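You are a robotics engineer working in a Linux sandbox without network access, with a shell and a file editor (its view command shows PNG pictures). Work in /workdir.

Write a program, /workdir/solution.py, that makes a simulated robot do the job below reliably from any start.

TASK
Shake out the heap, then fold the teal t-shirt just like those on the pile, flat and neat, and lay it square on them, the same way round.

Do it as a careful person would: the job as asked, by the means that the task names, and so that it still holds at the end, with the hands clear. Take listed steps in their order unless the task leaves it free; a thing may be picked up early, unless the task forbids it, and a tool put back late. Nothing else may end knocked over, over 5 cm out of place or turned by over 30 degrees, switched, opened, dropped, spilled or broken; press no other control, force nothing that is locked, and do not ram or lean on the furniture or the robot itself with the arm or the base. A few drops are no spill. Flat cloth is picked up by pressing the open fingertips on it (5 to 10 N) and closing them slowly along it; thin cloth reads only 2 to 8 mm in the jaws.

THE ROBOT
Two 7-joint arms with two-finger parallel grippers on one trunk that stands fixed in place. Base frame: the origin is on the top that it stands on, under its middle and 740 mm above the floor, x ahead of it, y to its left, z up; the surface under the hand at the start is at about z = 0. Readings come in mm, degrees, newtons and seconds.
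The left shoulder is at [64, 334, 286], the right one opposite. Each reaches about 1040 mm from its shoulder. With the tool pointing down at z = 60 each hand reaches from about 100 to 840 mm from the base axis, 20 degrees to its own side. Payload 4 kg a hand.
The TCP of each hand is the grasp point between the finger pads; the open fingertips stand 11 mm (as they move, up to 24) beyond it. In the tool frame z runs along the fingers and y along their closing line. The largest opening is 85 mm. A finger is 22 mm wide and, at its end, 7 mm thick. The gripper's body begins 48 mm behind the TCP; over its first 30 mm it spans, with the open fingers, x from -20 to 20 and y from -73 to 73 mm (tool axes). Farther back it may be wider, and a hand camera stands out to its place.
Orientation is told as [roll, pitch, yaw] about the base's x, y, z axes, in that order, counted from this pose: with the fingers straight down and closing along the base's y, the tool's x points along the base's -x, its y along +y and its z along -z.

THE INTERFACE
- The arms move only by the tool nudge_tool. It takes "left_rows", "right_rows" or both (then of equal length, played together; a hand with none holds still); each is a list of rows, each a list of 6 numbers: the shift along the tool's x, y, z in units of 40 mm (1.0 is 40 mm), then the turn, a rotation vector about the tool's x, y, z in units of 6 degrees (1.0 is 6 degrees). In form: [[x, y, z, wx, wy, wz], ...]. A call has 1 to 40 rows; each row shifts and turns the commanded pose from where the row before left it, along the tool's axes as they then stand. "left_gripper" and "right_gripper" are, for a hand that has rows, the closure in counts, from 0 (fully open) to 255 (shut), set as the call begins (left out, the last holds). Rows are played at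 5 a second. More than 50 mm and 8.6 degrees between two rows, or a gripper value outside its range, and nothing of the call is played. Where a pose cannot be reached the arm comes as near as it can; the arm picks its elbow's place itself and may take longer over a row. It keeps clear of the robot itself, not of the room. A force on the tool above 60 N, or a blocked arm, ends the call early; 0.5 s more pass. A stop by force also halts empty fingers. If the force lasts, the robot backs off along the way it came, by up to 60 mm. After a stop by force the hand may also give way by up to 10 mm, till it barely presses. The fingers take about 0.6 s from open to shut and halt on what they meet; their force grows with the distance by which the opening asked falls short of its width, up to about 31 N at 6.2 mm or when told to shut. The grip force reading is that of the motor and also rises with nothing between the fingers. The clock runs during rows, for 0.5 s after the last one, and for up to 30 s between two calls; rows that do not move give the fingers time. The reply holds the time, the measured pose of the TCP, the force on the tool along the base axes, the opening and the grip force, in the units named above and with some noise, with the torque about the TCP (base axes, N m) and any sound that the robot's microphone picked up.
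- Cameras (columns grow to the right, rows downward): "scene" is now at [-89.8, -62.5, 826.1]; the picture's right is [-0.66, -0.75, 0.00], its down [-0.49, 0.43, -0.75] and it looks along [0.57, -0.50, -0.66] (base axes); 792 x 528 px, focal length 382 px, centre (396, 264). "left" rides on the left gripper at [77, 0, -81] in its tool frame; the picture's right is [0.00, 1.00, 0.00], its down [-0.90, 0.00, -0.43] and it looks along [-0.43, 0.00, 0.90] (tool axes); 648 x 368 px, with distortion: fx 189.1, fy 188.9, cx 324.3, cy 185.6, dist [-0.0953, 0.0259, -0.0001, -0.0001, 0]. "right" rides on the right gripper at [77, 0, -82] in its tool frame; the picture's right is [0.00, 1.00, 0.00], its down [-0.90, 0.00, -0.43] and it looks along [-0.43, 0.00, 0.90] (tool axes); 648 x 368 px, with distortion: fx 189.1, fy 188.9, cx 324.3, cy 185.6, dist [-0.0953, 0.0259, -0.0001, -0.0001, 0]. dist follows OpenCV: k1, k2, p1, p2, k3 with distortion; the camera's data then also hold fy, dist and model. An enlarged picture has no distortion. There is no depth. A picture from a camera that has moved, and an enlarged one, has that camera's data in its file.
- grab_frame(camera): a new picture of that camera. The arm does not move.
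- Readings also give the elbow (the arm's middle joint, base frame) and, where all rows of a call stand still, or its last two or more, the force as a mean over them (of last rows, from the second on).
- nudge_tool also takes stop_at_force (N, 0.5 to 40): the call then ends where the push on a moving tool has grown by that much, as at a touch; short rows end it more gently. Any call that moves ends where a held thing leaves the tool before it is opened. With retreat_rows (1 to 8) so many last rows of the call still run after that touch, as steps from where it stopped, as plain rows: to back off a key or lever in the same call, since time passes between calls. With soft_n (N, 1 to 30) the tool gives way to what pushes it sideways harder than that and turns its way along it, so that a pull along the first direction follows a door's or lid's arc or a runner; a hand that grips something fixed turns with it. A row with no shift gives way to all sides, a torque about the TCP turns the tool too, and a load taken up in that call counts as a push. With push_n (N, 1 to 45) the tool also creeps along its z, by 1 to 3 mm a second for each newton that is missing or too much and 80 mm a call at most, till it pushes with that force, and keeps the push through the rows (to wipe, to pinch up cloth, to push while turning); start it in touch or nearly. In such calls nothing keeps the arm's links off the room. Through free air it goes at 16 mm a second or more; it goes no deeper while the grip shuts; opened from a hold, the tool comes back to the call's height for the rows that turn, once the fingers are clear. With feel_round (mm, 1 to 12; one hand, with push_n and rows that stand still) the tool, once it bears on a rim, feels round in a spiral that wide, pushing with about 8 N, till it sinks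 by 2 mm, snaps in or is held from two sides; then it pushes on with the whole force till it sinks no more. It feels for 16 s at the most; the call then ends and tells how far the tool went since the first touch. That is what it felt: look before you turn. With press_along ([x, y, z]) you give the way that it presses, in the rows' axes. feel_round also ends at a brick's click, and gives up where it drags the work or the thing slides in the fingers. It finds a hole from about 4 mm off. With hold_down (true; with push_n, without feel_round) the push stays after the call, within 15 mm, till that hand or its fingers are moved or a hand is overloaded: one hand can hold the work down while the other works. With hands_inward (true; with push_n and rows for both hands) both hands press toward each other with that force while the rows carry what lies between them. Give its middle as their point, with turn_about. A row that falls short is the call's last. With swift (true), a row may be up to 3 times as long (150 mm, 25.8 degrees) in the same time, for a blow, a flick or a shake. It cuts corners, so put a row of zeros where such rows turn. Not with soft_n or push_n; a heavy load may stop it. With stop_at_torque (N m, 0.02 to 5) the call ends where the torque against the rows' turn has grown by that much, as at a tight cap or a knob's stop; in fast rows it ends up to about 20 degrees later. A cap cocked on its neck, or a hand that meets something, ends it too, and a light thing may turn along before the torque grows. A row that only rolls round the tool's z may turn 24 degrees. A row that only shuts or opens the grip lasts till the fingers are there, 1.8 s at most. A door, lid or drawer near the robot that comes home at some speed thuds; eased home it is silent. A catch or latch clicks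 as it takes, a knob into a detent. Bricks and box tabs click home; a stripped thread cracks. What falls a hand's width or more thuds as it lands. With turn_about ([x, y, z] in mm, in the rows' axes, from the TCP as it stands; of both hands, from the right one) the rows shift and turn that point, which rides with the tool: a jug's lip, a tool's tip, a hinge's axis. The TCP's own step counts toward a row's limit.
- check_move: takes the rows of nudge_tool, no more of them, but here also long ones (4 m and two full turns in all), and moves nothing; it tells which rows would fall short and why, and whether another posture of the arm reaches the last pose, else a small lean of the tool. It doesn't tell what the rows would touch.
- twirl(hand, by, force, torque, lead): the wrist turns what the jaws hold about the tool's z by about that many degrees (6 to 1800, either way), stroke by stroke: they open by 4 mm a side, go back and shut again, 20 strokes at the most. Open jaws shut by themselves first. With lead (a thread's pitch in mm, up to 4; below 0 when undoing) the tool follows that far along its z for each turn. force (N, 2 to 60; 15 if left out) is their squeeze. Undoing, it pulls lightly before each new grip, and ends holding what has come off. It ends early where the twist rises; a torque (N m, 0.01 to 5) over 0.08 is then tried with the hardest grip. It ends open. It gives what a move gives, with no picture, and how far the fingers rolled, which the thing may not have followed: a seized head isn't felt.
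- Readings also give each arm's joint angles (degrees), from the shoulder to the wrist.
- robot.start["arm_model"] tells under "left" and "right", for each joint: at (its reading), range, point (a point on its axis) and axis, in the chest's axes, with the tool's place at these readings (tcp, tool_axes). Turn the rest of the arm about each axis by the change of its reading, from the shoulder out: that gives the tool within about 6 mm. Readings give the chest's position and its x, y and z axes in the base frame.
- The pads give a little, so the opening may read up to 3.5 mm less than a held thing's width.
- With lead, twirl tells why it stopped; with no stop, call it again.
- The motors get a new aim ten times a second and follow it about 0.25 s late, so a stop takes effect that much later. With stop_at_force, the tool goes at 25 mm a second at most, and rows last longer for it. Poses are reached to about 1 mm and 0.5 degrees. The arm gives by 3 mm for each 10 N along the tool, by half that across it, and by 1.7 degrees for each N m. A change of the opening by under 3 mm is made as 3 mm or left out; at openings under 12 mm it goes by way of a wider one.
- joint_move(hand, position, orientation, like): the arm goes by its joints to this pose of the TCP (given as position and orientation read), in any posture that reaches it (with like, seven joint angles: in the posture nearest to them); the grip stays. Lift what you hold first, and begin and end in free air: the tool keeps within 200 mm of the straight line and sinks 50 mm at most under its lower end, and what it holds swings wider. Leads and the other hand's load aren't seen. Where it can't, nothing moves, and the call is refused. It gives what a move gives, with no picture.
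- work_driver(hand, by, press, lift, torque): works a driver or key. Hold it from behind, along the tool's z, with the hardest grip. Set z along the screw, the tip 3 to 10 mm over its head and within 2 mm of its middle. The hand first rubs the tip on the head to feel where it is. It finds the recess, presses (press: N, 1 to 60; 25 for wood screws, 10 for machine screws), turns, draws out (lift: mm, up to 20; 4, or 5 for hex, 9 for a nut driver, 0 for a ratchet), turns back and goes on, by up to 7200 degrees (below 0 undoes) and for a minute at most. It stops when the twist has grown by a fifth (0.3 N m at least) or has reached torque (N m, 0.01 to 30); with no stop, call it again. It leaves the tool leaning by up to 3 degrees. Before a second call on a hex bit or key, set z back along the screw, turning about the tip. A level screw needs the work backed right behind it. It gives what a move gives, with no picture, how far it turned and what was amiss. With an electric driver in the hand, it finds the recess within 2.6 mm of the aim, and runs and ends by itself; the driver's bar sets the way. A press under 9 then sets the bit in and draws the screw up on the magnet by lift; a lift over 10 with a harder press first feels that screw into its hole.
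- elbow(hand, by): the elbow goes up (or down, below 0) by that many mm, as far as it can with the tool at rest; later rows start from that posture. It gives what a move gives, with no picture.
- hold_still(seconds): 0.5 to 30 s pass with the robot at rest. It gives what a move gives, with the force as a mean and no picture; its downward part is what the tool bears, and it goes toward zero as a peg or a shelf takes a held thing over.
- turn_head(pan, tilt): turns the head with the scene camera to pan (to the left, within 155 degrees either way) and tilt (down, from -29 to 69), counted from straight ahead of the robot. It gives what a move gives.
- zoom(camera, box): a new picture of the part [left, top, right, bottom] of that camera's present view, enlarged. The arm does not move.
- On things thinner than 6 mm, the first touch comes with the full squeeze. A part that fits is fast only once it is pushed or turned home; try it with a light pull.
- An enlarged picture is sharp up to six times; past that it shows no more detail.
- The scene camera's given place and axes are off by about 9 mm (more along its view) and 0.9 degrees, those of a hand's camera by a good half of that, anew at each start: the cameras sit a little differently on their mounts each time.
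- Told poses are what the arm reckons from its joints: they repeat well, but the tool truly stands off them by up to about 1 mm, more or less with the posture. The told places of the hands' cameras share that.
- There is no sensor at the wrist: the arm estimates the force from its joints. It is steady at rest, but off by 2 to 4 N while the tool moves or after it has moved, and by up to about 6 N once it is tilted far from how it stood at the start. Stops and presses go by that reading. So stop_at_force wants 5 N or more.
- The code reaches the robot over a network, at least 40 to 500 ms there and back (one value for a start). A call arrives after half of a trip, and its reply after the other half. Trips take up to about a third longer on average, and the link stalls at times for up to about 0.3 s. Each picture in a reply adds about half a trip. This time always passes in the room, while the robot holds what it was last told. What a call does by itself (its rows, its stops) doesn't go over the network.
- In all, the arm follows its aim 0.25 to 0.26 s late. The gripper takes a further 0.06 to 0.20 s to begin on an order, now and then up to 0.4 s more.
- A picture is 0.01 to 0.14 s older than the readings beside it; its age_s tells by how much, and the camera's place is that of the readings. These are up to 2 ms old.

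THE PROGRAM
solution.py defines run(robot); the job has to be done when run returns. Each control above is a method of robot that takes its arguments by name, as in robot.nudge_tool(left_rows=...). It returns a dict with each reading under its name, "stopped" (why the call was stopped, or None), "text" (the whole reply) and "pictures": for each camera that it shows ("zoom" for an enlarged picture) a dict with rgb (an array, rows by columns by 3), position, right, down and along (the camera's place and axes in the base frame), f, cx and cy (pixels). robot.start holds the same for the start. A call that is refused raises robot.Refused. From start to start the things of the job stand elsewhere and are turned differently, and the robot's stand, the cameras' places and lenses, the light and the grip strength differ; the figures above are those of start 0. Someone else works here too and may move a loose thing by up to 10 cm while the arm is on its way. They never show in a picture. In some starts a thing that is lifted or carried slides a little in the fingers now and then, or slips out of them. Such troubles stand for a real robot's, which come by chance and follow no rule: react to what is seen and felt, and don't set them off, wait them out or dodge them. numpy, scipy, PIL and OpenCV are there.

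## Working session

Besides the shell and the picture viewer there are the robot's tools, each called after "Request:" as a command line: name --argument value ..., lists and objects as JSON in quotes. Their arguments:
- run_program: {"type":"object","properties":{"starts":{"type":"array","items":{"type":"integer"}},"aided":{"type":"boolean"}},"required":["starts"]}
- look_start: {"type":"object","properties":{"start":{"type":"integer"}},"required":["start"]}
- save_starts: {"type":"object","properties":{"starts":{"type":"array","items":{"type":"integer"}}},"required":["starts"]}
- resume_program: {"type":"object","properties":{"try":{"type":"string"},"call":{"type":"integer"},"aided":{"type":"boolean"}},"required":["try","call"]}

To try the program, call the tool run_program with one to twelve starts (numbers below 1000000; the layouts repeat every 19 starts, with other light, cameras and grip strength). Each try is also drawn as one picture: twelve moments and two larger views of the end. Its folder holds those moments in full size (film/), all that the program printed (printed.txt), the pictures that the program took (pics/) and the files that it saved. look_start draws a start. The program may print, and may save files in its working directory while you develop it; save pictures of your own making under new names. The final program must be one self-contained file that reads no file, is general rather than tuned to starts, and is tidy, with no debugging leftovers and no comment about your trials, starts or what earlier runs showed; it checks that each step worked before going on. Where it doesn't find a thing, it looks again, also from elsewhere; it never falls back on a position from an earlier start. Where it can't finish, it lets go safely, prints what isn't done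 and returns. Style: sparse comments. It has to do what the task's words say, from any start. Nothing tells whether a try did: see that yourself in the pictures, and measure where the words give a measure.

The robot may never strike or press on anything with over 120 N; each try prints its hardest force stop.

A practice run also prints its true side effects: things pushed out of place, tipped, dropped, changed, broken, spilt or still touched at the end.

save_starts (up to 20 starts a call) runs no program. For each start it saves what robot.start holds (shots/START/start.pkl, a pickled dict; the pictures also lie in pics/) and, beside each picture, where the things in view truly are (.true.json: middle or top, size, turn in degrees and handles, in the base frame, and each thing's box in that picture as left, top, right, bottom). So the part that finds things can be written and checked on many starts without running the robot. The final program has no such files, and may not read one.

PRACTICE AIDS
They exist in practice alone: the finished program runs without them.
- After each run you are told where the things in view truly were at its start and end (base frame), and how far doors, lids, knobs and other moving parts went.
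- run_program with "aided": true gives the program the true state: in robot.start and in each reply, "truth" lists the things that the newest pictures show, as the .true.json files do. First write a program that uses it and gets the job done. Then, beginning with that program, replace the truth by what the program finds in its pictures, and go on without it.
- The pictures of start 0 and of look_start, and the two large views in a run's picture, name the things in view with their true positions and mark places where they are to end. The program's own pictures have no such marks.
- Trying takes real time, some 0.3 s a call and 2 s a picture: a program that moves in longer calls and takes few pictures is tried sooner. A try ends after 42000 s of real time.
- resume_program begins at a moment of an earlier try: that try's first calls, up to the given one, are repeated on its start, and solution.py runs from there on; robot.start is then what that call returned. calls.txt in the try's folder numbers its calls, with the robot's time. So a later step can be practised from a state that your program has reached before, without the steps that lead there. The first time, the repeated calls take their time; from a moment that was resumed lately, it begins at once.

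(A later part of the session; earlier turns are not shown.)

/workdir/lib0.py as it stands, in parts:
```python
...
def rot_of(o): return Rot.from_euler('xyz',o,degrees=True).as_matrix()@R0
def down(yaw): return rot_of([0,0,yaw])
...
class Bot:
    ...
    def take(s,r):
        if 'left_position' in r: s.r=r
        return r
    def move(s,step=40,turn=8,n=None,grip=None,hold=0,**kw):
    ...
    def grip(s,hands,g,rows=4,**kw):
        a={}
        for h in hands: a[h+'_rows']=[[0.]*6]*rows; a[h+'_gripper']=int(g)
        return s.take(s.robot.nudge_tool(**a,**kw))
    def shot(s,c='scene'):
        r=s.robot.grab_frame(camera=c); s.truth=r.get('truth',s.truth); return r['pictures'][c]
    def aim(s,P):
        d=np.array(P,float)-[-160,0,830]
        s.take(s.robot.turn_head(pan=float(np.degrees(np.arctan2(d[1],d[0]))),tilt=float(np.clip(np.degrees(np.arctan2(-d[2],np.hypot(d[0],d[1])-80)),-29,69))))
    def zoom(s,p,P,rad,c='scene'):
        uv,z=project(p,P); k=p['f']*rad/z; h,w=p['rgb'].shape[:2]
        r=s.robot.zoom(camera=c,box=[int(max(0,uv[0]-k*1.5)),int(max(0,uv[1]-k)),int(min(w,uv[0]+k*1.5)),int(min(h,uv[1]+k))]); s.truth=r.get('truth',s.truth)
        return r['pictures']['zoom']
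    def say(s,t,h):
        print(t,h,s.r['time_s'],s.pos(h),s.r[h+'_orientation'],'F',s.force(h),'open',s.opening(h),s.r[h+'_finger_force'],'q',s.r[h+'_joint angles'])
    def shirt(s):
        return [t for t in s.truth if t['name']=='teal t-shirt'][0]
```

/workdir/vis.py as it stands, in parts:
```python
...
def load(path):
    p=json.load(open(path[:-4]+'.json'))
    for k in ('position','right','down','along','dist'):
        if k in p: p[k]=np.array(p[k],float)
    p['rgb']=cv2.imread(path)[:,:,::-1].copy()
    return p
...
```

Request:
run_program --starts '[18]' --aided true

```text
start 18: the program ran to its end; ended at 21 s after 15 calls; force stops 0; side effects: none; picture: runs/006_start18/film.png
truly, at the start (base frame, mm): teal t-shirt middle [267.0, -311.0, 32.0], its own corners (two of the hem, then the upper outer ends) [[339.0, -278.0, 1.0], [274.0, -311.0, 1.0], [187.0, -233.0, 1.0], [344.0, -364.0, 1.0]], the middle of its top edge [180.0, -316.0, 5.0], 21% lying open; folded teal t-shirt middle [362.0, 158.0, 31.0], turned 89.0 degrees; folded teal t-shirt middle [352.0, 157.0, 10.0], turned 86.0 degrees
truly, at the end (base frame, mm): teal t-shirt middle [267.0, -311.0, 32.0], its own corners (two of the hem, then the upper outer ends) [[339.0, -278.0, 1.0], [274.0, -311.0, 1.0], [187.0, -233.0, 1.0], [344.0, -364.0, 1.0]], the middle of its top edge [180.0, -316.0, 5.0], 21% lying open; folded teal t-shirt middle [362.0, 158.0, 31.0], turned 89.0 degrees; folded teal t-shirt middle [352.0, 157.0, 10.0], turned 86.0 degrees
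over right 4.1 [ 194.6 -241.6  200. ] [-0.1, 0.0, 0.0] F [-1.1 -1.   2.5] open 45.1 0.2 q [-41.6, -23.9, -48.9, 137.9, -20.5, 60.0, -174.2]
low right 5.8 [ 196.1 -239.3  145.2] [-0.2, 0.3, 0.0] F [-0.6  1.3  4.9] open 45.1 0.1 q [-59.1, -16.6, -72.9, 144.8, -23.4, 43.0, -175.4]
touch right 6.7 [ 196.  -239.4  144. ] [-0.2, 0.3, 0.5] F [-0.3  0.1  5. ] open 45.1 0.0 q [-59.5, -16.3, -73.5, 145.0, -23.3, 42.5, -175.1]
shut right 9.2 [ 196.1 -239.4  144.1] [-0.2, 0.3, 0.5] F [-0.2  0.1  5. ] open 0.0 18.3 q [-59.5, -16.3, -73.5, 145.0, -23.3, 42.5, -175.1]
lift right 10.8 [ 195.3 -240.3  199.4] [-0.2, 0.1, 0.5] F [-1.1 -0.9  0.8] open 0.0 18.7 q [-50.8, -28.7, -51.7, 137.7, -24.7, 63.4, -165.0]
high right 15.6 [420.1 -80.9 560.6] [0.1, -29.7, -0.2] F [0.6 0.5 3.7] open 0.0 18.7 q [-88.0, -39.0, -53.1, 60.7, -48.8, 105.7, -175.7]
{'name': 'teal t-shirt', 'centre': [267.0, -311.0, 32.0], 'corners': [[378.0, -324.0, 4.0], [182.0, -215.0, 9.0], [161.0, -311.0, 2.0], [366.0, -380.0, 4.0]], 'top_z': 112.0, 'own_corners': [[339.0, -278.0, 1.0], [274.0, -311.0, 1.0], [187.0, -233.0, 1.0], [344.0, -364.0, 1.0]], 'lies_open': 0.21, 'neck': [180.0, -316.0, 5.0]}
cam left 20.4 [416.3 329.1 313.2] [-24.5, -64.5, -51.9] F [-0.3 -1.4 -3.7] open 45.1 0.0 q [-42.8, 113.1, -175.3, 108.9, 62.5, 111.3, 175.1]
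{'name': 'teal t-shirt', 'centre': [267.0, -311.0, 32.0], 'corners': [[378.0, -324.0, 4.0], [182.0, -215.0, 9.0], [161.0, -311.0, 2.0], [366.0, -380.0, 4.0]], 'top_z': 112.0, 'own_corners': [[339.0, -278.0, 1.0], [274.0, -311.0, 1.0], [187.0, -233.0, 1.0], [344.0, -364.0, 1.0]], 'lies_open': 0.21, 'neck': [180.0, -316.0, 5.0]}
```

```bash
cd /workdir; cat > exp.py <<'E'
def run(robot):
    b=Bot(robot); t0=time.time()
    s=[t for t in robot.start['truth'] if t['name']=='teal t-shirt'][0]
    c=np.array(s['own_corners'][2])*0.9+0.1*np.array(s['centre'])
    h='right'
    b.move(right=(np.r_[c[:2],200],down(0)),left=(np.array([450,330,370]),down(0)),grip=120); b.say('over',h)
    b.shot('right')
    b.move(right=np.r_[c[:2],50]); b.say('low',h)
    b.move(right=np.r_[c[:2],0],step=10,stop_at_force=7); b.say('touch',h)
    b.shot('right')
    b.grip([h],255,rows=6); b.say('shut',h)
    b.shot('right')
    b.move(right=np.r_[c[:2],200]); b.say('lift',h)
    b.aim([350,-100,150])
    b.shot()
    b.move(right=(np.array([420,-180,560]),rot_of([0,-30,0]))); b.say('high',h)
    p=b.shot(); print(b.shirt())
    b.zoom(p,[420,-180,280],330)
    b.move(right=(np.array([420,-180,700]),rot_of([0,-60,0]))); b.say('high',h)
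    p=b.shot(); print(b.shirt())
    b.zoom(p,[420,-180,400],330)
    b.shot('left')
E
cat lib0.py exp.py > solution.py
```

```text
(no output)
```

Request:
run_program --starts '[10]' --aided true

```text
start 10: the program ran to its end; ended at 20 s after 17 calls; force stops 0; side effects: team tee is still touched; picture: runs/007_start10/film.png
truly, at the start (base frame, mm): teal t-shirt middle [485.0, -241.0, 32.0], its own corners (two of the hem, then the upper outer ends) [[545.0, -188.0, 1.0], [492.0, -239.0, 1.0], [387.0, -190.0, 1.0], [574.0, -269.0, 1.0]], the middle of its top edge [403.0, -271.0, 5.0], 20% lying open
truly, at the end (base frame, mm): teal t-shirt middle [462.0, -183.0, 455.0], its own corners (two of the hem, then the upper outer ends) [[428.0, -234.0, 236.0], [471.0, -254.0, 391.0], [432.0, -179.0, 678.0], [547.0, -192.0, 268.0]], the middle of its top edge [459.0, -127.0, 498.0], 11% lying open; folded teal t-shirt middle [213.0, 218.0, 31.0], turned 151.0 degrees; folded teal t-shirt middle [215.0, 203.0, 10.0], turned 148.0 degrees
over right 3.4 [ 397.7 -193.8  200.4] [0.0, -0.1, 0.0] F [ 0.6 -0.5 -0.1] open 45.2 0.1 q [68.6, 22.4, 62.6, 112.2, -23.2, 59.2, -175.5]
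low right 5.2 [ 396.  -196.1   48.8] [0.0, 0.0, 0.0] F [-0.7 -1.  -0.9] open 45.2 0.1 q [58.4, 42.2, 53.7, 123.2, -53.3, 42.4, -148.5]
stopped: stopped in row 4 (right hand): the force on the tool changed by as much as was asked; the commanded pose now lies on the row's line, as far along as the tool got
touch right 7.3 [ 397.3 -195.2   25.1] [-0.1, -0.1, 0.0] F [ 0.9 -1.2  2.4] open 45.6 0.1 q [56.0, 44.9, 49.9, 123.7, -57.9, 39.4, -145.0]
shut right 10.0 [ 398.1 -196.2   27.2] [-0.2, -0.2, -0.2] F [ 1.2 -2.4  7.8] open 4.4 22.6 q [56.1, 44.7, 50.3, 123.6, -57.5, 39.6, -145.4]
lift right 12.0 [ 396.2 -195.2  197.8] [-0.1, 0.1, -0.1] F [ 1.4  0.  -1.4] open 4.0 22.5 q [75.8, 30.6, 78.3, 112.7, -33.3, 64.8, -163.7]
high right 16.7 [ 419.1 -180.   560.2] [0.0, -30.2, 0.1] F [ 0.7 -2.4 -0.7] open 4.0 22.9 q [105.5, 30.9, 134.4, 73.3, -35.4, 96.9, -166.6]
{'name': 'teal t-shirt', 'centre': [442.0, -182.0, 302.0], 'corners': [[484.0, -107.0, 387.0], [365.0, -125.0, 159.0], [415.0, -245.0, 112.0], [513.0, -219.0, 160.0]], 'top_z': 557.0, 'own_corners': [[409.0, -223.0, 83.0], [439.0, -249.0, 239.0], [419.0, -179.0, 535.0], [480.0, -227.0, 111.0]], 'lies_open': 0.11, 'neck': [493.0, -133.0, 340.0]}
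high right 19.0 [ 419.4 -180.1  700.1] [-0.1, -60.0, 0.2] F [ 0.4 -1.7 -0.7] open 4.0 22.7 q [117.6, 36.8, 155.2, 73.7, -44.2, 81.5, -163.2]
{'name': 'teal t-shirt', 'centre': [457.0, -181.0, 455.0], 'corners': [[449.0, -111.0, 536.0], [378.0, -141.0, 303.0], [429.0, -255.0, 265.0], [539.0, -200.0, 260.0]], 'top_z': 709.0, 'own_corners': [[424.0, -234.0, 236.0], [472.0, -250.0, 391.0], [432.0, -179.0, 679.0], [538.0, -185.0, 266.0]], 'lies_open': 0.11, 'neck': [456.0, -122.0, 499.0]}
```

```bash
cd /workdir; cat > sheet.py <<'E'
import sys,glob,cv2,numpy as np,os
def sheet(files,cols=3,w=600,out='v/a.png'):
    ims=[]
    h=int(w*2/3)
    for f in files:
        im=cv2.imread(f); k=min(w/im.shape[1],h/im.shape[0])
        im=cv2.resize(im,None,fx=k,fy=k,interpolation=cv2.INTER_AREA)
        c=np.zeros((h,w,3),'u1'); c[:im.shape[0],:im.shape[1]]=im[:h,:w]
        cv2.putText(c,os.path.basename(f)[:-4],(4,16),0,0.55,(0,255,255),1); ims.append(c)
    while len(ims)%cols: ims.append(ims[0]*0)
    cv2.imwrite(out,np.vstack([np.hstack(ims[i:i+cols]) for i in range(0,len(ims),cols)]))
if __name__=='__main__':
    cols,w=int(sys.argv[1]),int(sys.argv[2]); sheet(sys.argv[3:],cols,w)
E
python3 sheet.py 3 560 $(ls runs/007_start10/pics/*.png | grep -v 000_)
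```

```text
(no output)
```

View /workdir/v/a.png

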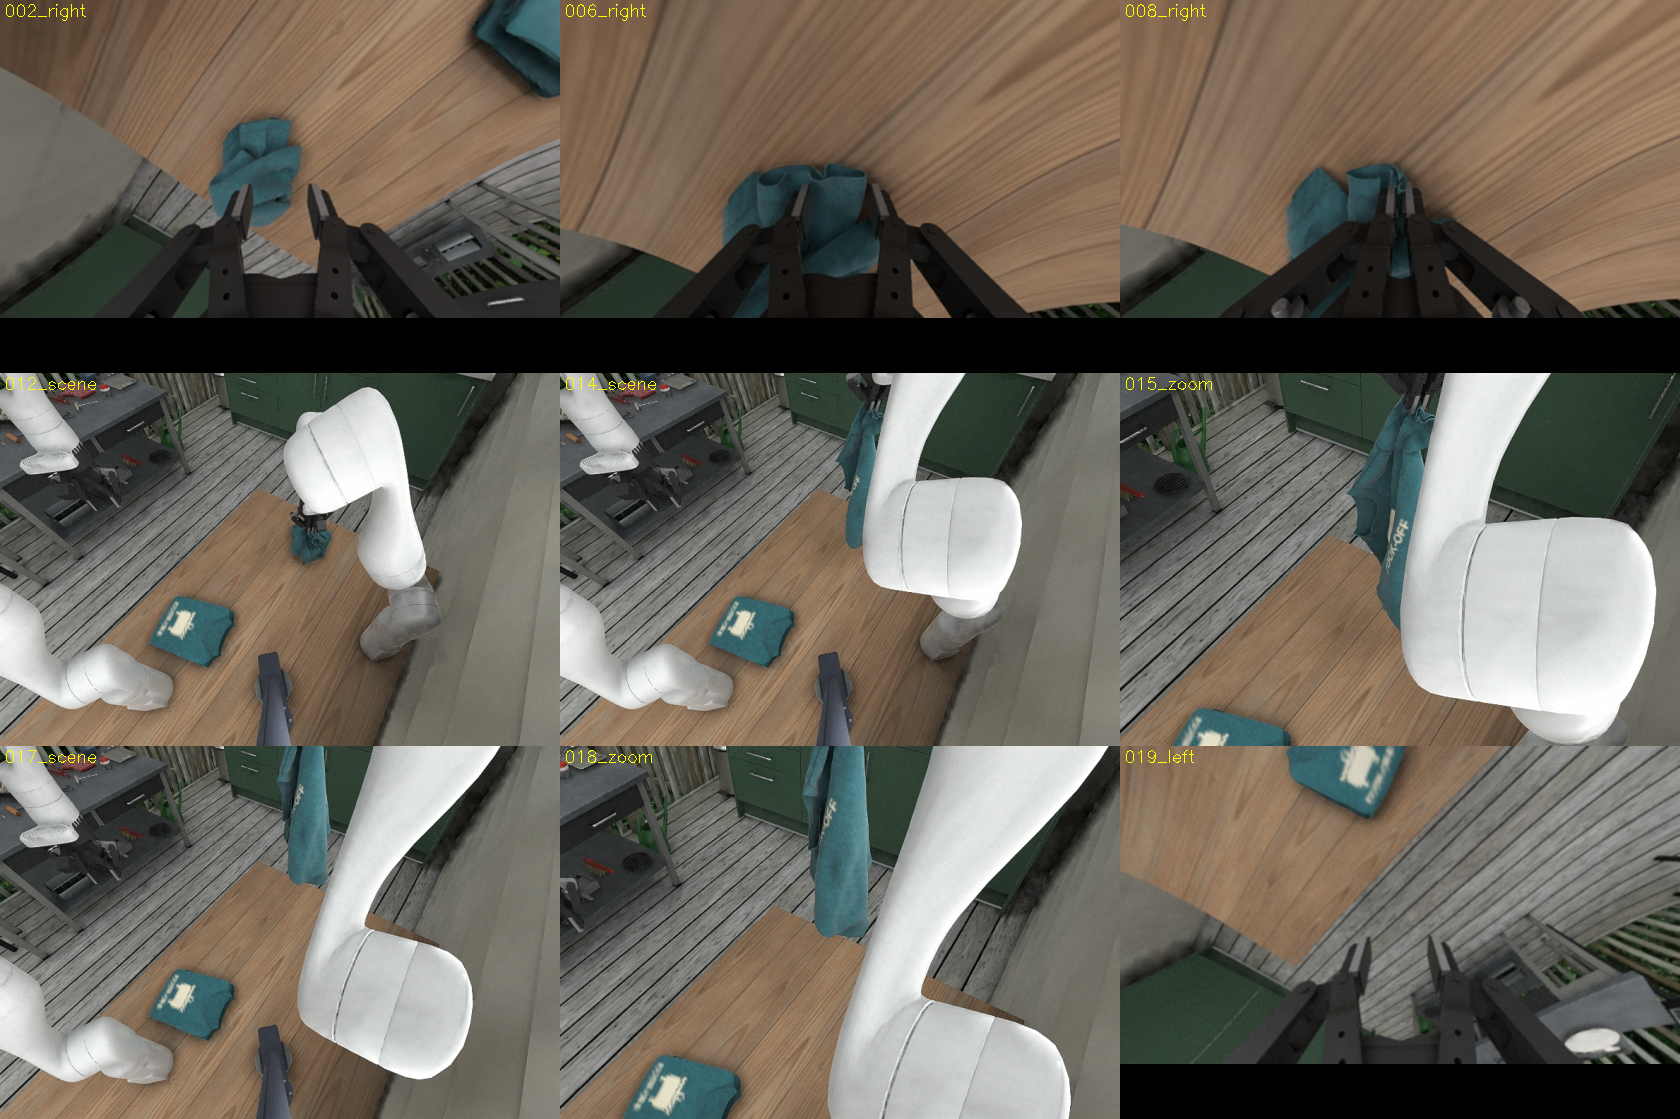

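```bash
cd /workdir; python3 - <<'E'
import pickle, numpy as np
np.set_printoptions(precision=1,suppress=True,linewidth=150)
from scipy.spatial.transform import Rotation as Rot
for st in (0,5,9):
  s=pickle.load(open(f'shots/{st}/start.pkl','rb'))
  for h in ('left','right'):
    m=s['arm_model'][h]
    P=np.array(m['point']);A=np.array(m['axis']);q=np.radians(m['at'])
    R=np.eye(3);t=np.zeros(3);pts=[];ax=[]
    for i in range(7):
        pts.append(R@P[i]+t);ax.append(R@A[i])
        Ri=Rot.from_rotvec(-q[i]*A[i]/np.linalg.norm(A[i])).as_matrix()
        t=t+R@(P[i]-Ri@P[i]);R=R@Ri
    print(st,h,np.array(pts).tolist().__repr__()[:0],np.array(pts).ravel(),'\n ',np.array(ax).ravel(),'\n  tcp',R@m['tcp']+t,(R@np.array(m['tool_axes']).T).T.ravel())
E
python3 sheet.py 2 800 runs/004_start5/pics/004_scene.png runs/004_start5/pics/006_scene.png runs/004_start5/pics/008_scene.png runs/004_start5/pics/002_scene.png
```

```text
0 left  [  60.   330.  -128.3   59.9  335.4    0.    60.   341.8  210.5   59.9  335.4  420.8   60.   328.9  629.2   59.9  328.8  735.2   59.9  328.6  902.7] 
  [ 0.  0. -1. -0.  1.  0. -0.  0.  1. -0.  1.  0. -0. -0.  1. -0.  1. -0.  0.  0.  1.] 
  tcp [  60.   328.7 1044.7] [-1. -0.  0.  0. -1.  0.  0.  0.  1.]
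0 right  [  60.  -330.  -128.3   59.9 -335.3   -0.    60.  -341.7  210.5   59.9 -335.3  420.9   60.  -329.   629.3   59.9 -328.8  735.3   59.9 -328.7  902.7] 
  [ 0.  0.  1. -0.  1.  0.  0.  0. -1. -0.  1. -0.  0. -0. -1. -0.  1. -0.  0.  0. -1.] 
  tcp [  59.9 -328.8 1044.8] [-1. -0. -0.  0. -1. -0. -0. -0.  1.]
5 left  [  60.   330.  -128.3   60.   335.4    0.    60.   341.7  210.4   60.   335.4  420.8   60.   329.   629.2   60.   328.8  735.2   60.   328.6  902.7] 
  [ 0.  0. -1.  0.  1.  0.  0. -0.  1. -0.  1.  0.  0. -0.  1.  0.  1.  0.  0. -0.  1.] 
  tcp [  59.9  328.6 1044.7] [-1.  0.  0. -0. -1. -0.  0. -0.  1.]
5 right  [  60.  -330.  -128.3   60.  -335.4    0.    60.  -341.7  210.4   59.9 -335.3  420.8   59.9 -329.   629.2   59.9 -328.8  735.2   59.9 -328.6  902.6] 
  [ 0.  0.  1. -0.  1.  0.  0. -0. -1. -0.  1. -0.  0. -0. -1. -0.  1. -0.  0. -0. -1.] 
  tcp [  59.9 -328.6 1044.7] [-1. -0. -0.  0. -1.  0. -0.  0.  1.]
9 left  [  60.   330.  -128.3   60.   335.3   -0.    60.   341.8  210.4   59.9  335.4  420.8   59.9  329.   629.2   60.   328.8  735.2   60.   328.7  902.6] 
  [ 0.  0. -1. -0.  1.  0. -0.  0.  1.  0.  1. -0. -0.  0.  1.  0.  1. -0. -0.  0.  1.] 
  tcp [  60.   328.7 1044.7] [-1.  0. -0. -0. -1.  0. -0.  0.  1.]
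9 right  [  60.  -330.  -128.3   60.  -335.3    0.    60.  -341.8  210.4   60.  -335.4  420.8   60.  -329.   629.3   60.  -328.8  735.2   60.  -328.7  902.6] 
  [ 0.  0.  1.  0.  1.  0. -0. -0. -1. -0.  1.  0.  0.  0. -1. -0.  1.  0. -0.  0. -1.] 
  tcp [  60.1 -328.8 1044.7] [-1. -0.  0.  0. -1. -0.  0. -0.  1.]
```

View /workdir/v/a.png

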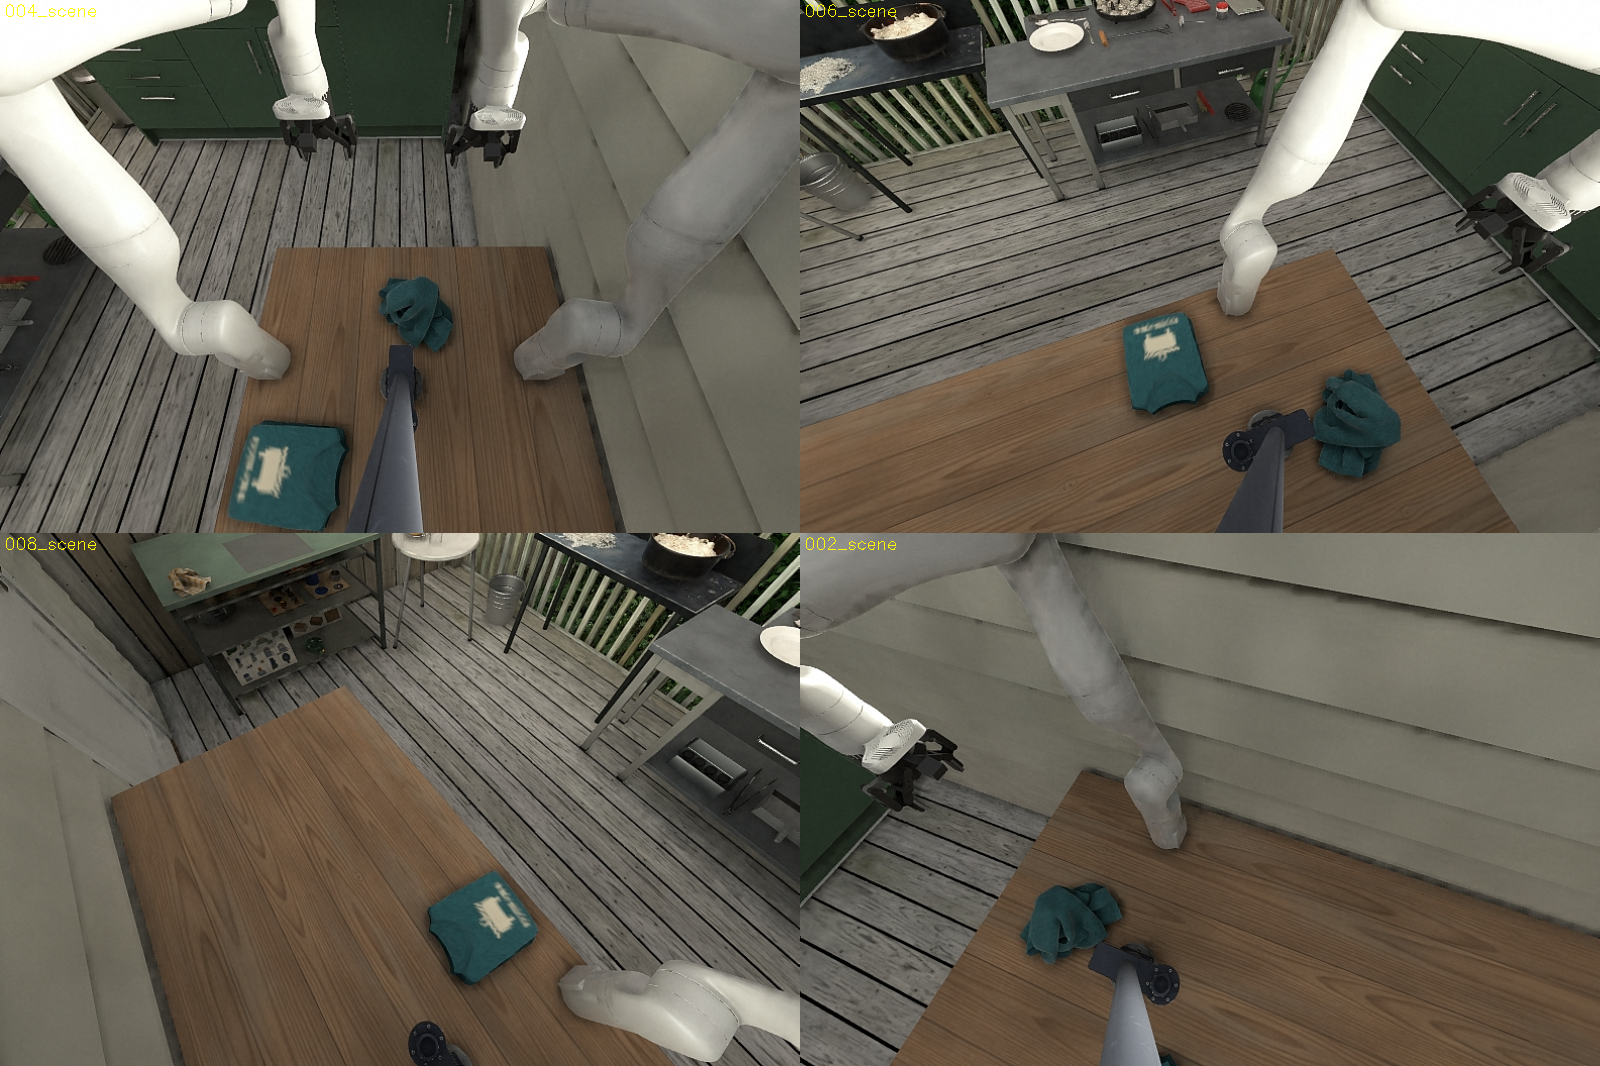

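```bash
cd /workdir; cat > exp.py <<'E'
def run(robot):
    b=Bot(robot); log=[]
    rng=np.random.default_rng(int(robot.start['pictures']['scene']['f']*10))
    def rec(kind,arg=None): log.append((kind,arg,{k:v for k,v in b.r.items() if k not in('pictures','arm_model','truth')}))
    rec('start')
    for h,sg in (('left',1),('right',-1)):
        b.take(robot.joint_move(hand=h,position=[480,sg*330,300],orientation=[0,0,180],like=[0,25,0,80,0,75,0])); rec('joint',h)
    for i in range(14):
        g={}
        for h,sg in (('left',1),('right',-1)):
            g[h]=(np.array([rng.uniform(330,600),sg*rng.uniform(130,400),rng.uniform(180,480)]),Rot.from_rotvec(np.r_[rng.normal(0,0.3,2),0]).as_matrix()@down(180+rng.uniform(-80,80)))
        b.move(**g); rec('rows',g)
        if i%5==4:
            for h in ('left','right'):
                b.take(robot.elbow(hand=h,by=float(rng.choice([-60,60])))); rec('elbow',h)
    for i in range(4):
        h='left'; pos=[rng.uniform(330,600),rng.uniform(130,500),rng.uniform(180,480)]; o=[0,0,rng.uniform(-180,180)]; like=[rng.uniform(-50,50),25,rng.uniform(-50,50),80,0,75,0]
        try:
            b.take(robot.joint_move(hand=h,position=pos,orientation=o,like=like)); rec('joint',(pos,o,like))
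        except robot.Refused as e: print(e)
    pickle.dump(log,open('log.pkl','wb'))
E
cat lib0.py exp.py > solution.py
```

```text
(no output)
```

Request:
run_program --starts '[4,9,12]'

```text
start 4: the program ran to its end; ended at 85 s after 24 calls; force stops 0; side effects: none; picture: runs/008_start4/film.png
truly, at the start (base frame, mm): teal t-shirt middle [133.0, -587.0, 32.0], its own corners (two of the hem, then the upper outer ends) [[211.0, -570.0, 1.0], [140.0, -588.0, 1.0], [72.0, -494.0, 1.0], [197.0, -655.0, 1.0]], the middle of its top edge [47.0, -574.0, 5.0], 21% lying open; folded teal t-shirt middle [392.0, -25.0, 31.0], turned 59.0 degrees; folded teal t-shirt middle [384.0, -28.0, 10.0], turned 56.0 degrees
truly, at the end (base frame, mm): teal t-shirt middle [133.0, -587.0, 32.0], its own corners (two of the hem, then the upper outer ends) [[211.0, -570.0, 1.0], [140.0, -588.0, 1.0], [72.0, -494.0, 1.0], [197.0, -655.0, 1.0]], the middle of its top edge [47.0, -574.0, 5.0], 21% lying open; folded teal t-shirt middle [392.0, -25.0, 31.0], turned 59.0 degrees; folded teal t-shirt middle [384.0, -28.0, 10.0], turned 56.0 degrees

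start 9: the program ran to its end; ended at 89 s after 24 calls; force stops 0; side effects: none; picture: runs/008_start9/film.png
truly, at the start (base frame, mm): teal t-shirt middle [211.0, -502.0, 32.0], its own corners (two of the hem, then the upper outer ends) [[285.0, -530.0, 1.0], [216.0, -507.0, 1.0], [209.0, -391.0, 1.0], [229.0, -594.0, 1.0]], the middle of its top edge [145.0, -445.0, 5.0], 21% lying open; folded teal t-shirt middle [366.0, -37.0, 31.0], turned 60.0 degrees; folded teal t-shirt middle [358.0, -40.0, 10.0], turned 58.0 degrees
truly, at the end (base frame, mm): teal t-shirt middle [211.0, -502.0, 32.0], its own corners (two of the hem, then the upper outer ends) [[285.0, -530.0, 1.0], [216.0, -507.0, 1.0], [209.0, -391.0, 1.0], [229.0, -594.0, 1.0]], the middle of its top edge [145.0, -445.0, 5.0], 21% lying open

start 12: the program ran to its end; ended at 98 s after 24 calls; force stops 0; side effects: none; picture: runs/008_start12/film.png
truly, at the start (base frame, mm): teal t-shirt middle [199.0, -473.0, 32.0], its own corners (two of the hem, then the upper outer ends) [[277.0, -489.0, 1.0], [205.0, -477.0, 1.0], [181.0, -364.0, 1.0], [231.0, -561.0, 1.0]], the middle of its top edge [125.0, -427.0, 5.0], 20% lying open; folded teal t-shirt middle [371.0, -113.0, 31.0], turned 68.0 degrees; folded teal t-shirt middle [362.0, -117.0, 10.0], turned 65.0 degrees
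truly, at the end (base frame, mm): teal t-shirt middle [199.0, -473.0, 32.0], its own corners (two of the hem, then the upper outer ends) [[277.0, -489.0, 1.0], [205.0, -477.0, 1.0], [181.0, -364.0, 1.0], [231.0, -561.0, 1.0]], the middle of its top edge [125.0, -427.0, 5.0], 20% lying open; folded teal t-shirt middle [371.0, -113.0, 31.0], turned 68.0 degrees
```

```bash
cd /workdir; cat > kin0.py <<'E'
import numpy as np
from scipy.spatial.transform import Rotation as Rot
R0=np.diag([-1.,1,-1])
def rot_of(o): return Rot.from_euler('xyz',o,degrees=True).as_matrix()@R0
class K:
    def __init__(s,m,chest=(0,0,285.6)):
        s.P=np.array(m['point'])+chest; s.A=np.array(m['axis']); s.A/=np.linalg.norm(s.A,axis=1)[:,None]; s.q0=np.radians(m['at'])
        s.tcp=np.array(m['tcp'])+chest; s.T=np.array(m['tool_axes']).T; s.lim=np.radians(m['range'])
    def fk(s,q):
        R=np.eye(3);t=np.zeros(3);pts=[];ax=[]
        for i in range(7):
            pts.append(R@s.P[i]+t);ax.append(R@s.A[i])
            Ri=Rot.from_rotvec((q[i]-s.q0[i])*s.A[i]).as_matrix()
            t=t+R@(s.P[i]-Ri@s.P[i]);R=R@Ri
        return R@s.tcp+t,R@s.T,np.array(pts),np.array(ax)
    def jac(s,q):
        p,R,pts,ax=s.fk(q)
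        return p,R,np.vstack([np.cross(ax,p-pts).T/1000,ax.T])
    def swivel(s,q):
        _,_,p,_=s.fk(q); u=p[5]-p[1];u/=np.linalg.norm(u); e=p[3]-p[1]; a=np.array([0,0,1.])-u*u[2]; a/=np.linalg.norm(a)
        return np.degrees(np.arctan2(e@np.cross(u,a),e@a))
    def track(s,q,p1,R1,n=30,W=np.ones(7)):
        p0,Ra,_,_=s.fk(q); w=Rot.from_matrix(R1@Ra.T).as_rotvec()
        for i in list(range(1,n+1))+[n]:
            pt=p0+(p1-p0)*i/n; Rt=Rot.from_rotvec(w*i/n).as_matrix()@Ra
            p,R,J=s.jac(q); e=np.r_[(pt-p)/1000,Rot.from_matrix(Rt@R.T).as_rotvec()]
            q=q+W*(J.T@np.linalg.solve((J*W)@J.T+1e-6*np.eye(6),e))
        return q
E
python3 - <<'E'
from kin0 import *
import pickle
np.set_printoptions(precision=0,suppress=True,linewidth=170)
for st in (4,9):
    m=pickle.load(open(f'shots/{st}/start.pkl','rb'))['arm_model']; log=pickle.load(open(f'runs/008_start{st}/log.pkl','rb'))
    for h in ('left','right'):
        k=K(m[h]); print(st,h)
        for a,b in zip(log,log[1:]):
            qa=np.radians(a[2][h+'_joint angles']);qb=np.radians(b[2][h+'_joint angles'])
            if np.abs(qa-qb).max()<0.01: continue
            p,R,_,_=k.fk(qb)
            s=''
            if b[0]=='rows':
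                qp=k.track(qa,p,R); s='pred %.0f err %.1f'%(k.swivel(qp),np.linalg.norm(b[1][h][0]-b[2][h+'_position']))
            if b[0]=='joint' and len(b[1])==3: s=str(np.array(b[1][2]))
            print(' ',b[0],'dt %.1f'%(b[2]['time_s']-a[2]['time_s']),np.degrees(qb),'sw %.0f'%k.swivel(qb),s,'fkerr %.1f'%np.linalg.norm(p-b[2][h+'_position']))
E
```

```text
4 left
  joint dt 7.8 [-4. 16. -5. 89.  2. 75. -1.] sw -2  fkerr 0.5
  rows dt 2.5 [  0.  40.  -1.  63.  13. 113.   2.] sw -2 pred -2 err 0.4 fkerr 0.7
  rows dt 2.4 [-25.  33. -16.  48. -12. 111.  44.] sw -12 pred -12 err 0.4 fkerr 0.4
  rows dt 2.2 [-26. -13. -16. 109. -25.  73.  -8.] sw 7 pred 8 err 1.6 fkerr 0.6
  rows dt 2.2 [-18. -34. -12. 135. -18.  33.  21.] sw 28 pred 27 err 0.7 fkerr 0.7
  rows dt 3.9 [-26.  19. -51. 115.  36.  76. -20.] sw -17 pred -16 err 0.5 fkerr 0.2
  elbow dt 1.8 [-40.  35. -81. 115.  48.  91. -37.] sw -42  fkerr 1.0
  rows dt 2.9 [-20.  60. -73.  70.  56. 101.  -9.] sw -61 pred -61 err 0.9 fkerr 0.8
  rows dt 3.0 [-72.  18. -98.  77.  30. 108. -10.] sw -32 pred -43 err 1.1 fkerr 0.3
  rows dt 3.3 [ 14.  49. -33.  72.  58. 105.   4.] sw -26 pred -48 err 2.3 fkerr 1.0
  rows dt 3.7 [-57.  -6. -44. 115. -37.  66.  36.] sw 7 pred 7 err 1.3 fkerr 0.3
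  rows dt 4.7 [-15.  33. -40.  74.  26. 115. -75.] sw -24 pred -25 err 1.1 fkerr 0.2
  elbow dt 1.6 [ -3.  29. -18.  75.  19. 111. -65.] sw -11  fkerr 0.4
  rows dt 4.4 [-29.  31. -29.  90. -25.  70. -38.] sw -16 pred -17 err 0.9 fkerr 0.5
  rows dt 2.7 [-14.  25. -40.  73.  14. 107.   6.] sw -21 pred -22 err 1.2 fkerr 0.3
  rows dt 1.9 [-51.  -2. -32. 126.  -8.  46.  60.] sw 2 pred 2 err 0.4 fkerr 0.6
  rows dt 4.4 [ 30.  30.  26.  58.  13. 117. -22.] sw 15 pred -25 err 45.7 fkerr 0.6
  joint dt 3.6 [  6.  15.  36.  69.  -9.  99. -77.] sw 13 [ 13.  25. -39.  80.   0.  75.   0.] fkerr 0.5
  joint dt 4.4 [  32.   32.   85.   55.  -36.  117. -150.] sw 54 [-28.  25.  19.  80.   0.  75.   0.] fkerr 0.7
  joint dt 6.8 [ 43.  21.  24.  87.  -8.  74. -29.] sw 10 [48. 25.  0. 80.  0. 75.  0.] fkerr 0.2
  joint dt 3.0 [-10.  33.  10.  75.  -6.  72. -32.] sw 6 [-13.  25. -22.  80.   0.  75.   0.] fkerr 0.2
4 right
  joint dt 7.5 [-5. 16. -6. 88.  2. 75. -2.] sw 3  fkerr 0.4
  rows dt 2.5 [ 31.  33. -13.  73.  45.  80.   6.] sw 9 pred 9 err 1.0 fkerr 0.2
  rows dt 2.4 [ 14.  15. -12.  86.   0.  81. -21.] sw 4 pred 4 err 1.2 fkerr 0.5
  rows dt 2.2 [ -6.  41. -19.  82.  -5.  91.  42.] sw 14 pred 14 err 0.5 fkerr 0.6
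  rows dt 2.2 [-25.  28. -21.  80.   1.  71.  71.] sw 12 pred 12 err 1.0 fkerr 0.6
  rows dt 3.9 [ 42.  33.  21.  62.   4. 104. -90.] sw -12 pred -2 err 0.6 fkerr 0.1
  elbow dt 2.5 [ 62.  44.  72.  63. -21. 108. -66.] sw -52  fkerr 0.4
  rows dt 2.9 [ 87. -28.  63. 114.  44.  60. -23.] sw 42 pred 43 err 0.8 fkerr 0.6
  rows dt 3.0 [129. -22. 106.  98. -12.  73. -81.] sw 27 pred 27 err 0.6 fkerr 0.2
  rows dt 3.3 [151. -67. 107.  48.  22. 117.  19.] sw 66 pred 77 err 1.6 fkerr 0.7
  rows dt 3.7 [ 169.  -26.  140.  103.   10.   63. -108.] sw 17 pred 17 err 1.1 fkerr 0.4
  rows dt 4.7 [ 96. -54.  28. 128.  52.  94.  -1.] sw 97 pred 8 err 0.9 fkerr 0.5
  elbow dt 1.7 [120. -63.  21. 127.  52. 117. -21.] sw 128  fkerr 0.2
  rows dt 4.4 [ 157.  -48.  107.   77.   32.   78. -117.] sw 52 pred 64 err 1.7 fkerr 0.7
  rows dt 2.7 [ 132.  -25.   78.  101.   29.   82. -106.] sw 37 pred 37 err 1.8 fkerr 0.3
  rows dt 1.9 [ 107.  -40.   87.  109.   36.   81. -106.] sw 52 pred 52 err 0.7 fkerr 0.2
  rows dt 4.4 [137. -58.  82. 108.  71.  92. -29.] sw 72 pred 72 err 20.6 fkerr 0.4
9 left
  joint dt 7.8 [-4. 16. -5. 89.  1. 75. -1.] sw -2  fkerr 0.5
  rows dt 2.5 [  9.  22.   4.  78.  -2.  89. -60.] sw 1 pred 1 err 1.1 fkerr 0.8
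  rows dt 2.7 [  2.   0.   9.  91. -14.  95. -69.] sw 0 pred 0 err 0.1 fkerr 0.5
  rows dt 4.1 [-6. 16. -6. 76. 13. 70. 52.] sw -3 pred -3 err 2.0 fkerr 0.4
  rows dt 2.1 [ 19.  31.  12.  42.  12. 117.  33.] sw 7 pred -3 err 47.8 fkerr 0.3
  rows dt 3.2 [ 11.  13.  14. 101. -37.  42. -19.] sw 3 pred 4 err 1.3 fkerr 0.4
  elbow dt 3.1 [ 56.  32.  86. 103. -70.  70.   5.] sw 43  fkerr 1.0
  rows dt 3.1 [ 46.  29.  59.  94. -45.  91.  82.] sw 29 pred 29 err 0.4 fkerr 0.6
  rows dt 4.4 [ 48.  47.  84.  98. -53.  74.  20.] sw 55 pred 55 err 1.0 fkerr 0.3
  rows dt 2.8 [ 48.  29.  73.  90. -45. 101.  40.] sw 36 pred 36 err 19.3 fkerr 0.5
  rows dt 2.3 [ 56.  41.  84.  98. -60.  70.  22.] sw 51 pred 50 err 1.3 fkerr 0.7
  rows dt 2.6 [ 57.  70.  95.  44. -28. 112. -20.] sw 88 pred 88 err 1.8 fkerr 0.5
  elbow dt 1.4 [ 55.  76. 113.  44. -42. 117. -13.] sw 107  fkerr 1.3
  rows dt 3.1 [ 62.  34.  84. 108. -27.  88.  79.] sw 43 pred 51 err 0.9 fkerr 0.5
  rows dt 2.4 [ 54.  35.  74. 111. -38.  90.  86.] sw 39 pred 39 err 1.1 fkerr 0.2
  rows dt 3.5 [ 77.  40. 126.  87. -19.  91.  44.] sw 75 pred 75 err 1.4 fkerr 0.3
  rows dt 2.3 [ 71.  34. 108.  94. -38. 106. -21.] sw 55 pred 82 err 1.0 fkerr 0.4
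  joint dt 8.0 [107. -48.  73.  88.  47. 104. 124.] sw -72 [  2.  25. -43.  80.   0.  75.   0.] fkerr 0.3
  joint dt 2.3 [142. -40.  68.  92.  37. 102. 129.] sw -64 [ 20.  25. -35.  80.   0.  75.   0.] fkerr 0.5
  joint dt 8.3 [-29.  16. -23.  94.   7.  71.   2.] sw -8 [-35.  25. -13.  80.   0.  75.   0.] fkerr 0.9
  joint dt 5.8 [-131.  -38.  -74.   93.  -37.   97.  -97.] sw 60 [-41.  25. -46.  80.   0.  75.   0.] fkerr 0.2
9 right
  joint dt 7.9 [-3. 16. -3. 89.  1. 75. -1.] sw 2  fkerr 0.9
  rows dt 2.5 [ 22.  14.  -0.  84.  -6. 101. -90.] sw 0 pred 1 err 1.3 fkerr 0.9
  rows dt 2.7 [ 26.  -1.  -9. 135.  12.  25. -42.] sw -0 pred -0 err 1.7 fkerr 0.4
  rows dt 4.1 [ 33.  12. -12.  84.  42.  88. -72.] sw 4 pred 4 err 0.7 fkerr 0.7
  rows dt 2.1 [-15.  21.  -2.  88. -14.  67. -10.] sw 1 pred 1 err 38.3 fkerr 0.7
  rows dt 3.2 [ 11.  26. -22.  49.  10. 101.  41.] sw 14 pred 14 err 1.4 fkerr 0.6
  rows dt 3.1 [-41.  -1.   4.  90. -30. 103.  98.] sw 0 pred 0 err 1.7 fkerr 0.4
  rows dt 4.4 [-22.   7. -21. 105.  15.  38. -76.] sw 3 pred 4 err 1.6 fkerr 1.2
  rows dt 2.8 [ -8.  37. -13.  26.  13. 118.   2.] sw 13 pred 25 err 19.3 fkerr 0.7
  rows dt 2.3 [ -6.  19. -31.  57.  11. 106.  49.] sw 15 pred 15 err 1.2 fkerr 0.7
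  rows dt 2.6 [-28.  18. -16.  95. -15.  58.  19.] sw 6 pred 6 err 0.8 fkerr 0.5
  elbow dt 2.7 [-62.  35. -75.  94.  25.  60. -15.] sw 42  fkerr 0.4
  rows dt 3.1 [-40.  26. -79.  79.  21.  93. -13.] sw 38 pred 38 err 0.5 fkerr 1.1
  rows dt 2.4 [ -9.  22. -55.  82.   8.  95. -92.] sw 24 pred 24 err 0.5 fkerr 0.4
  rows dt 3.5 [-22.  34. -62. 118.  78.  53. -30.] sw 33 pred 32 err 2.7 fkerr 0.3
  rows dt 2.3 [-27.  28. -69.  62.  30. 115. -15.] sw 40 pred 38 err 0.4 fkerr 0.2
```

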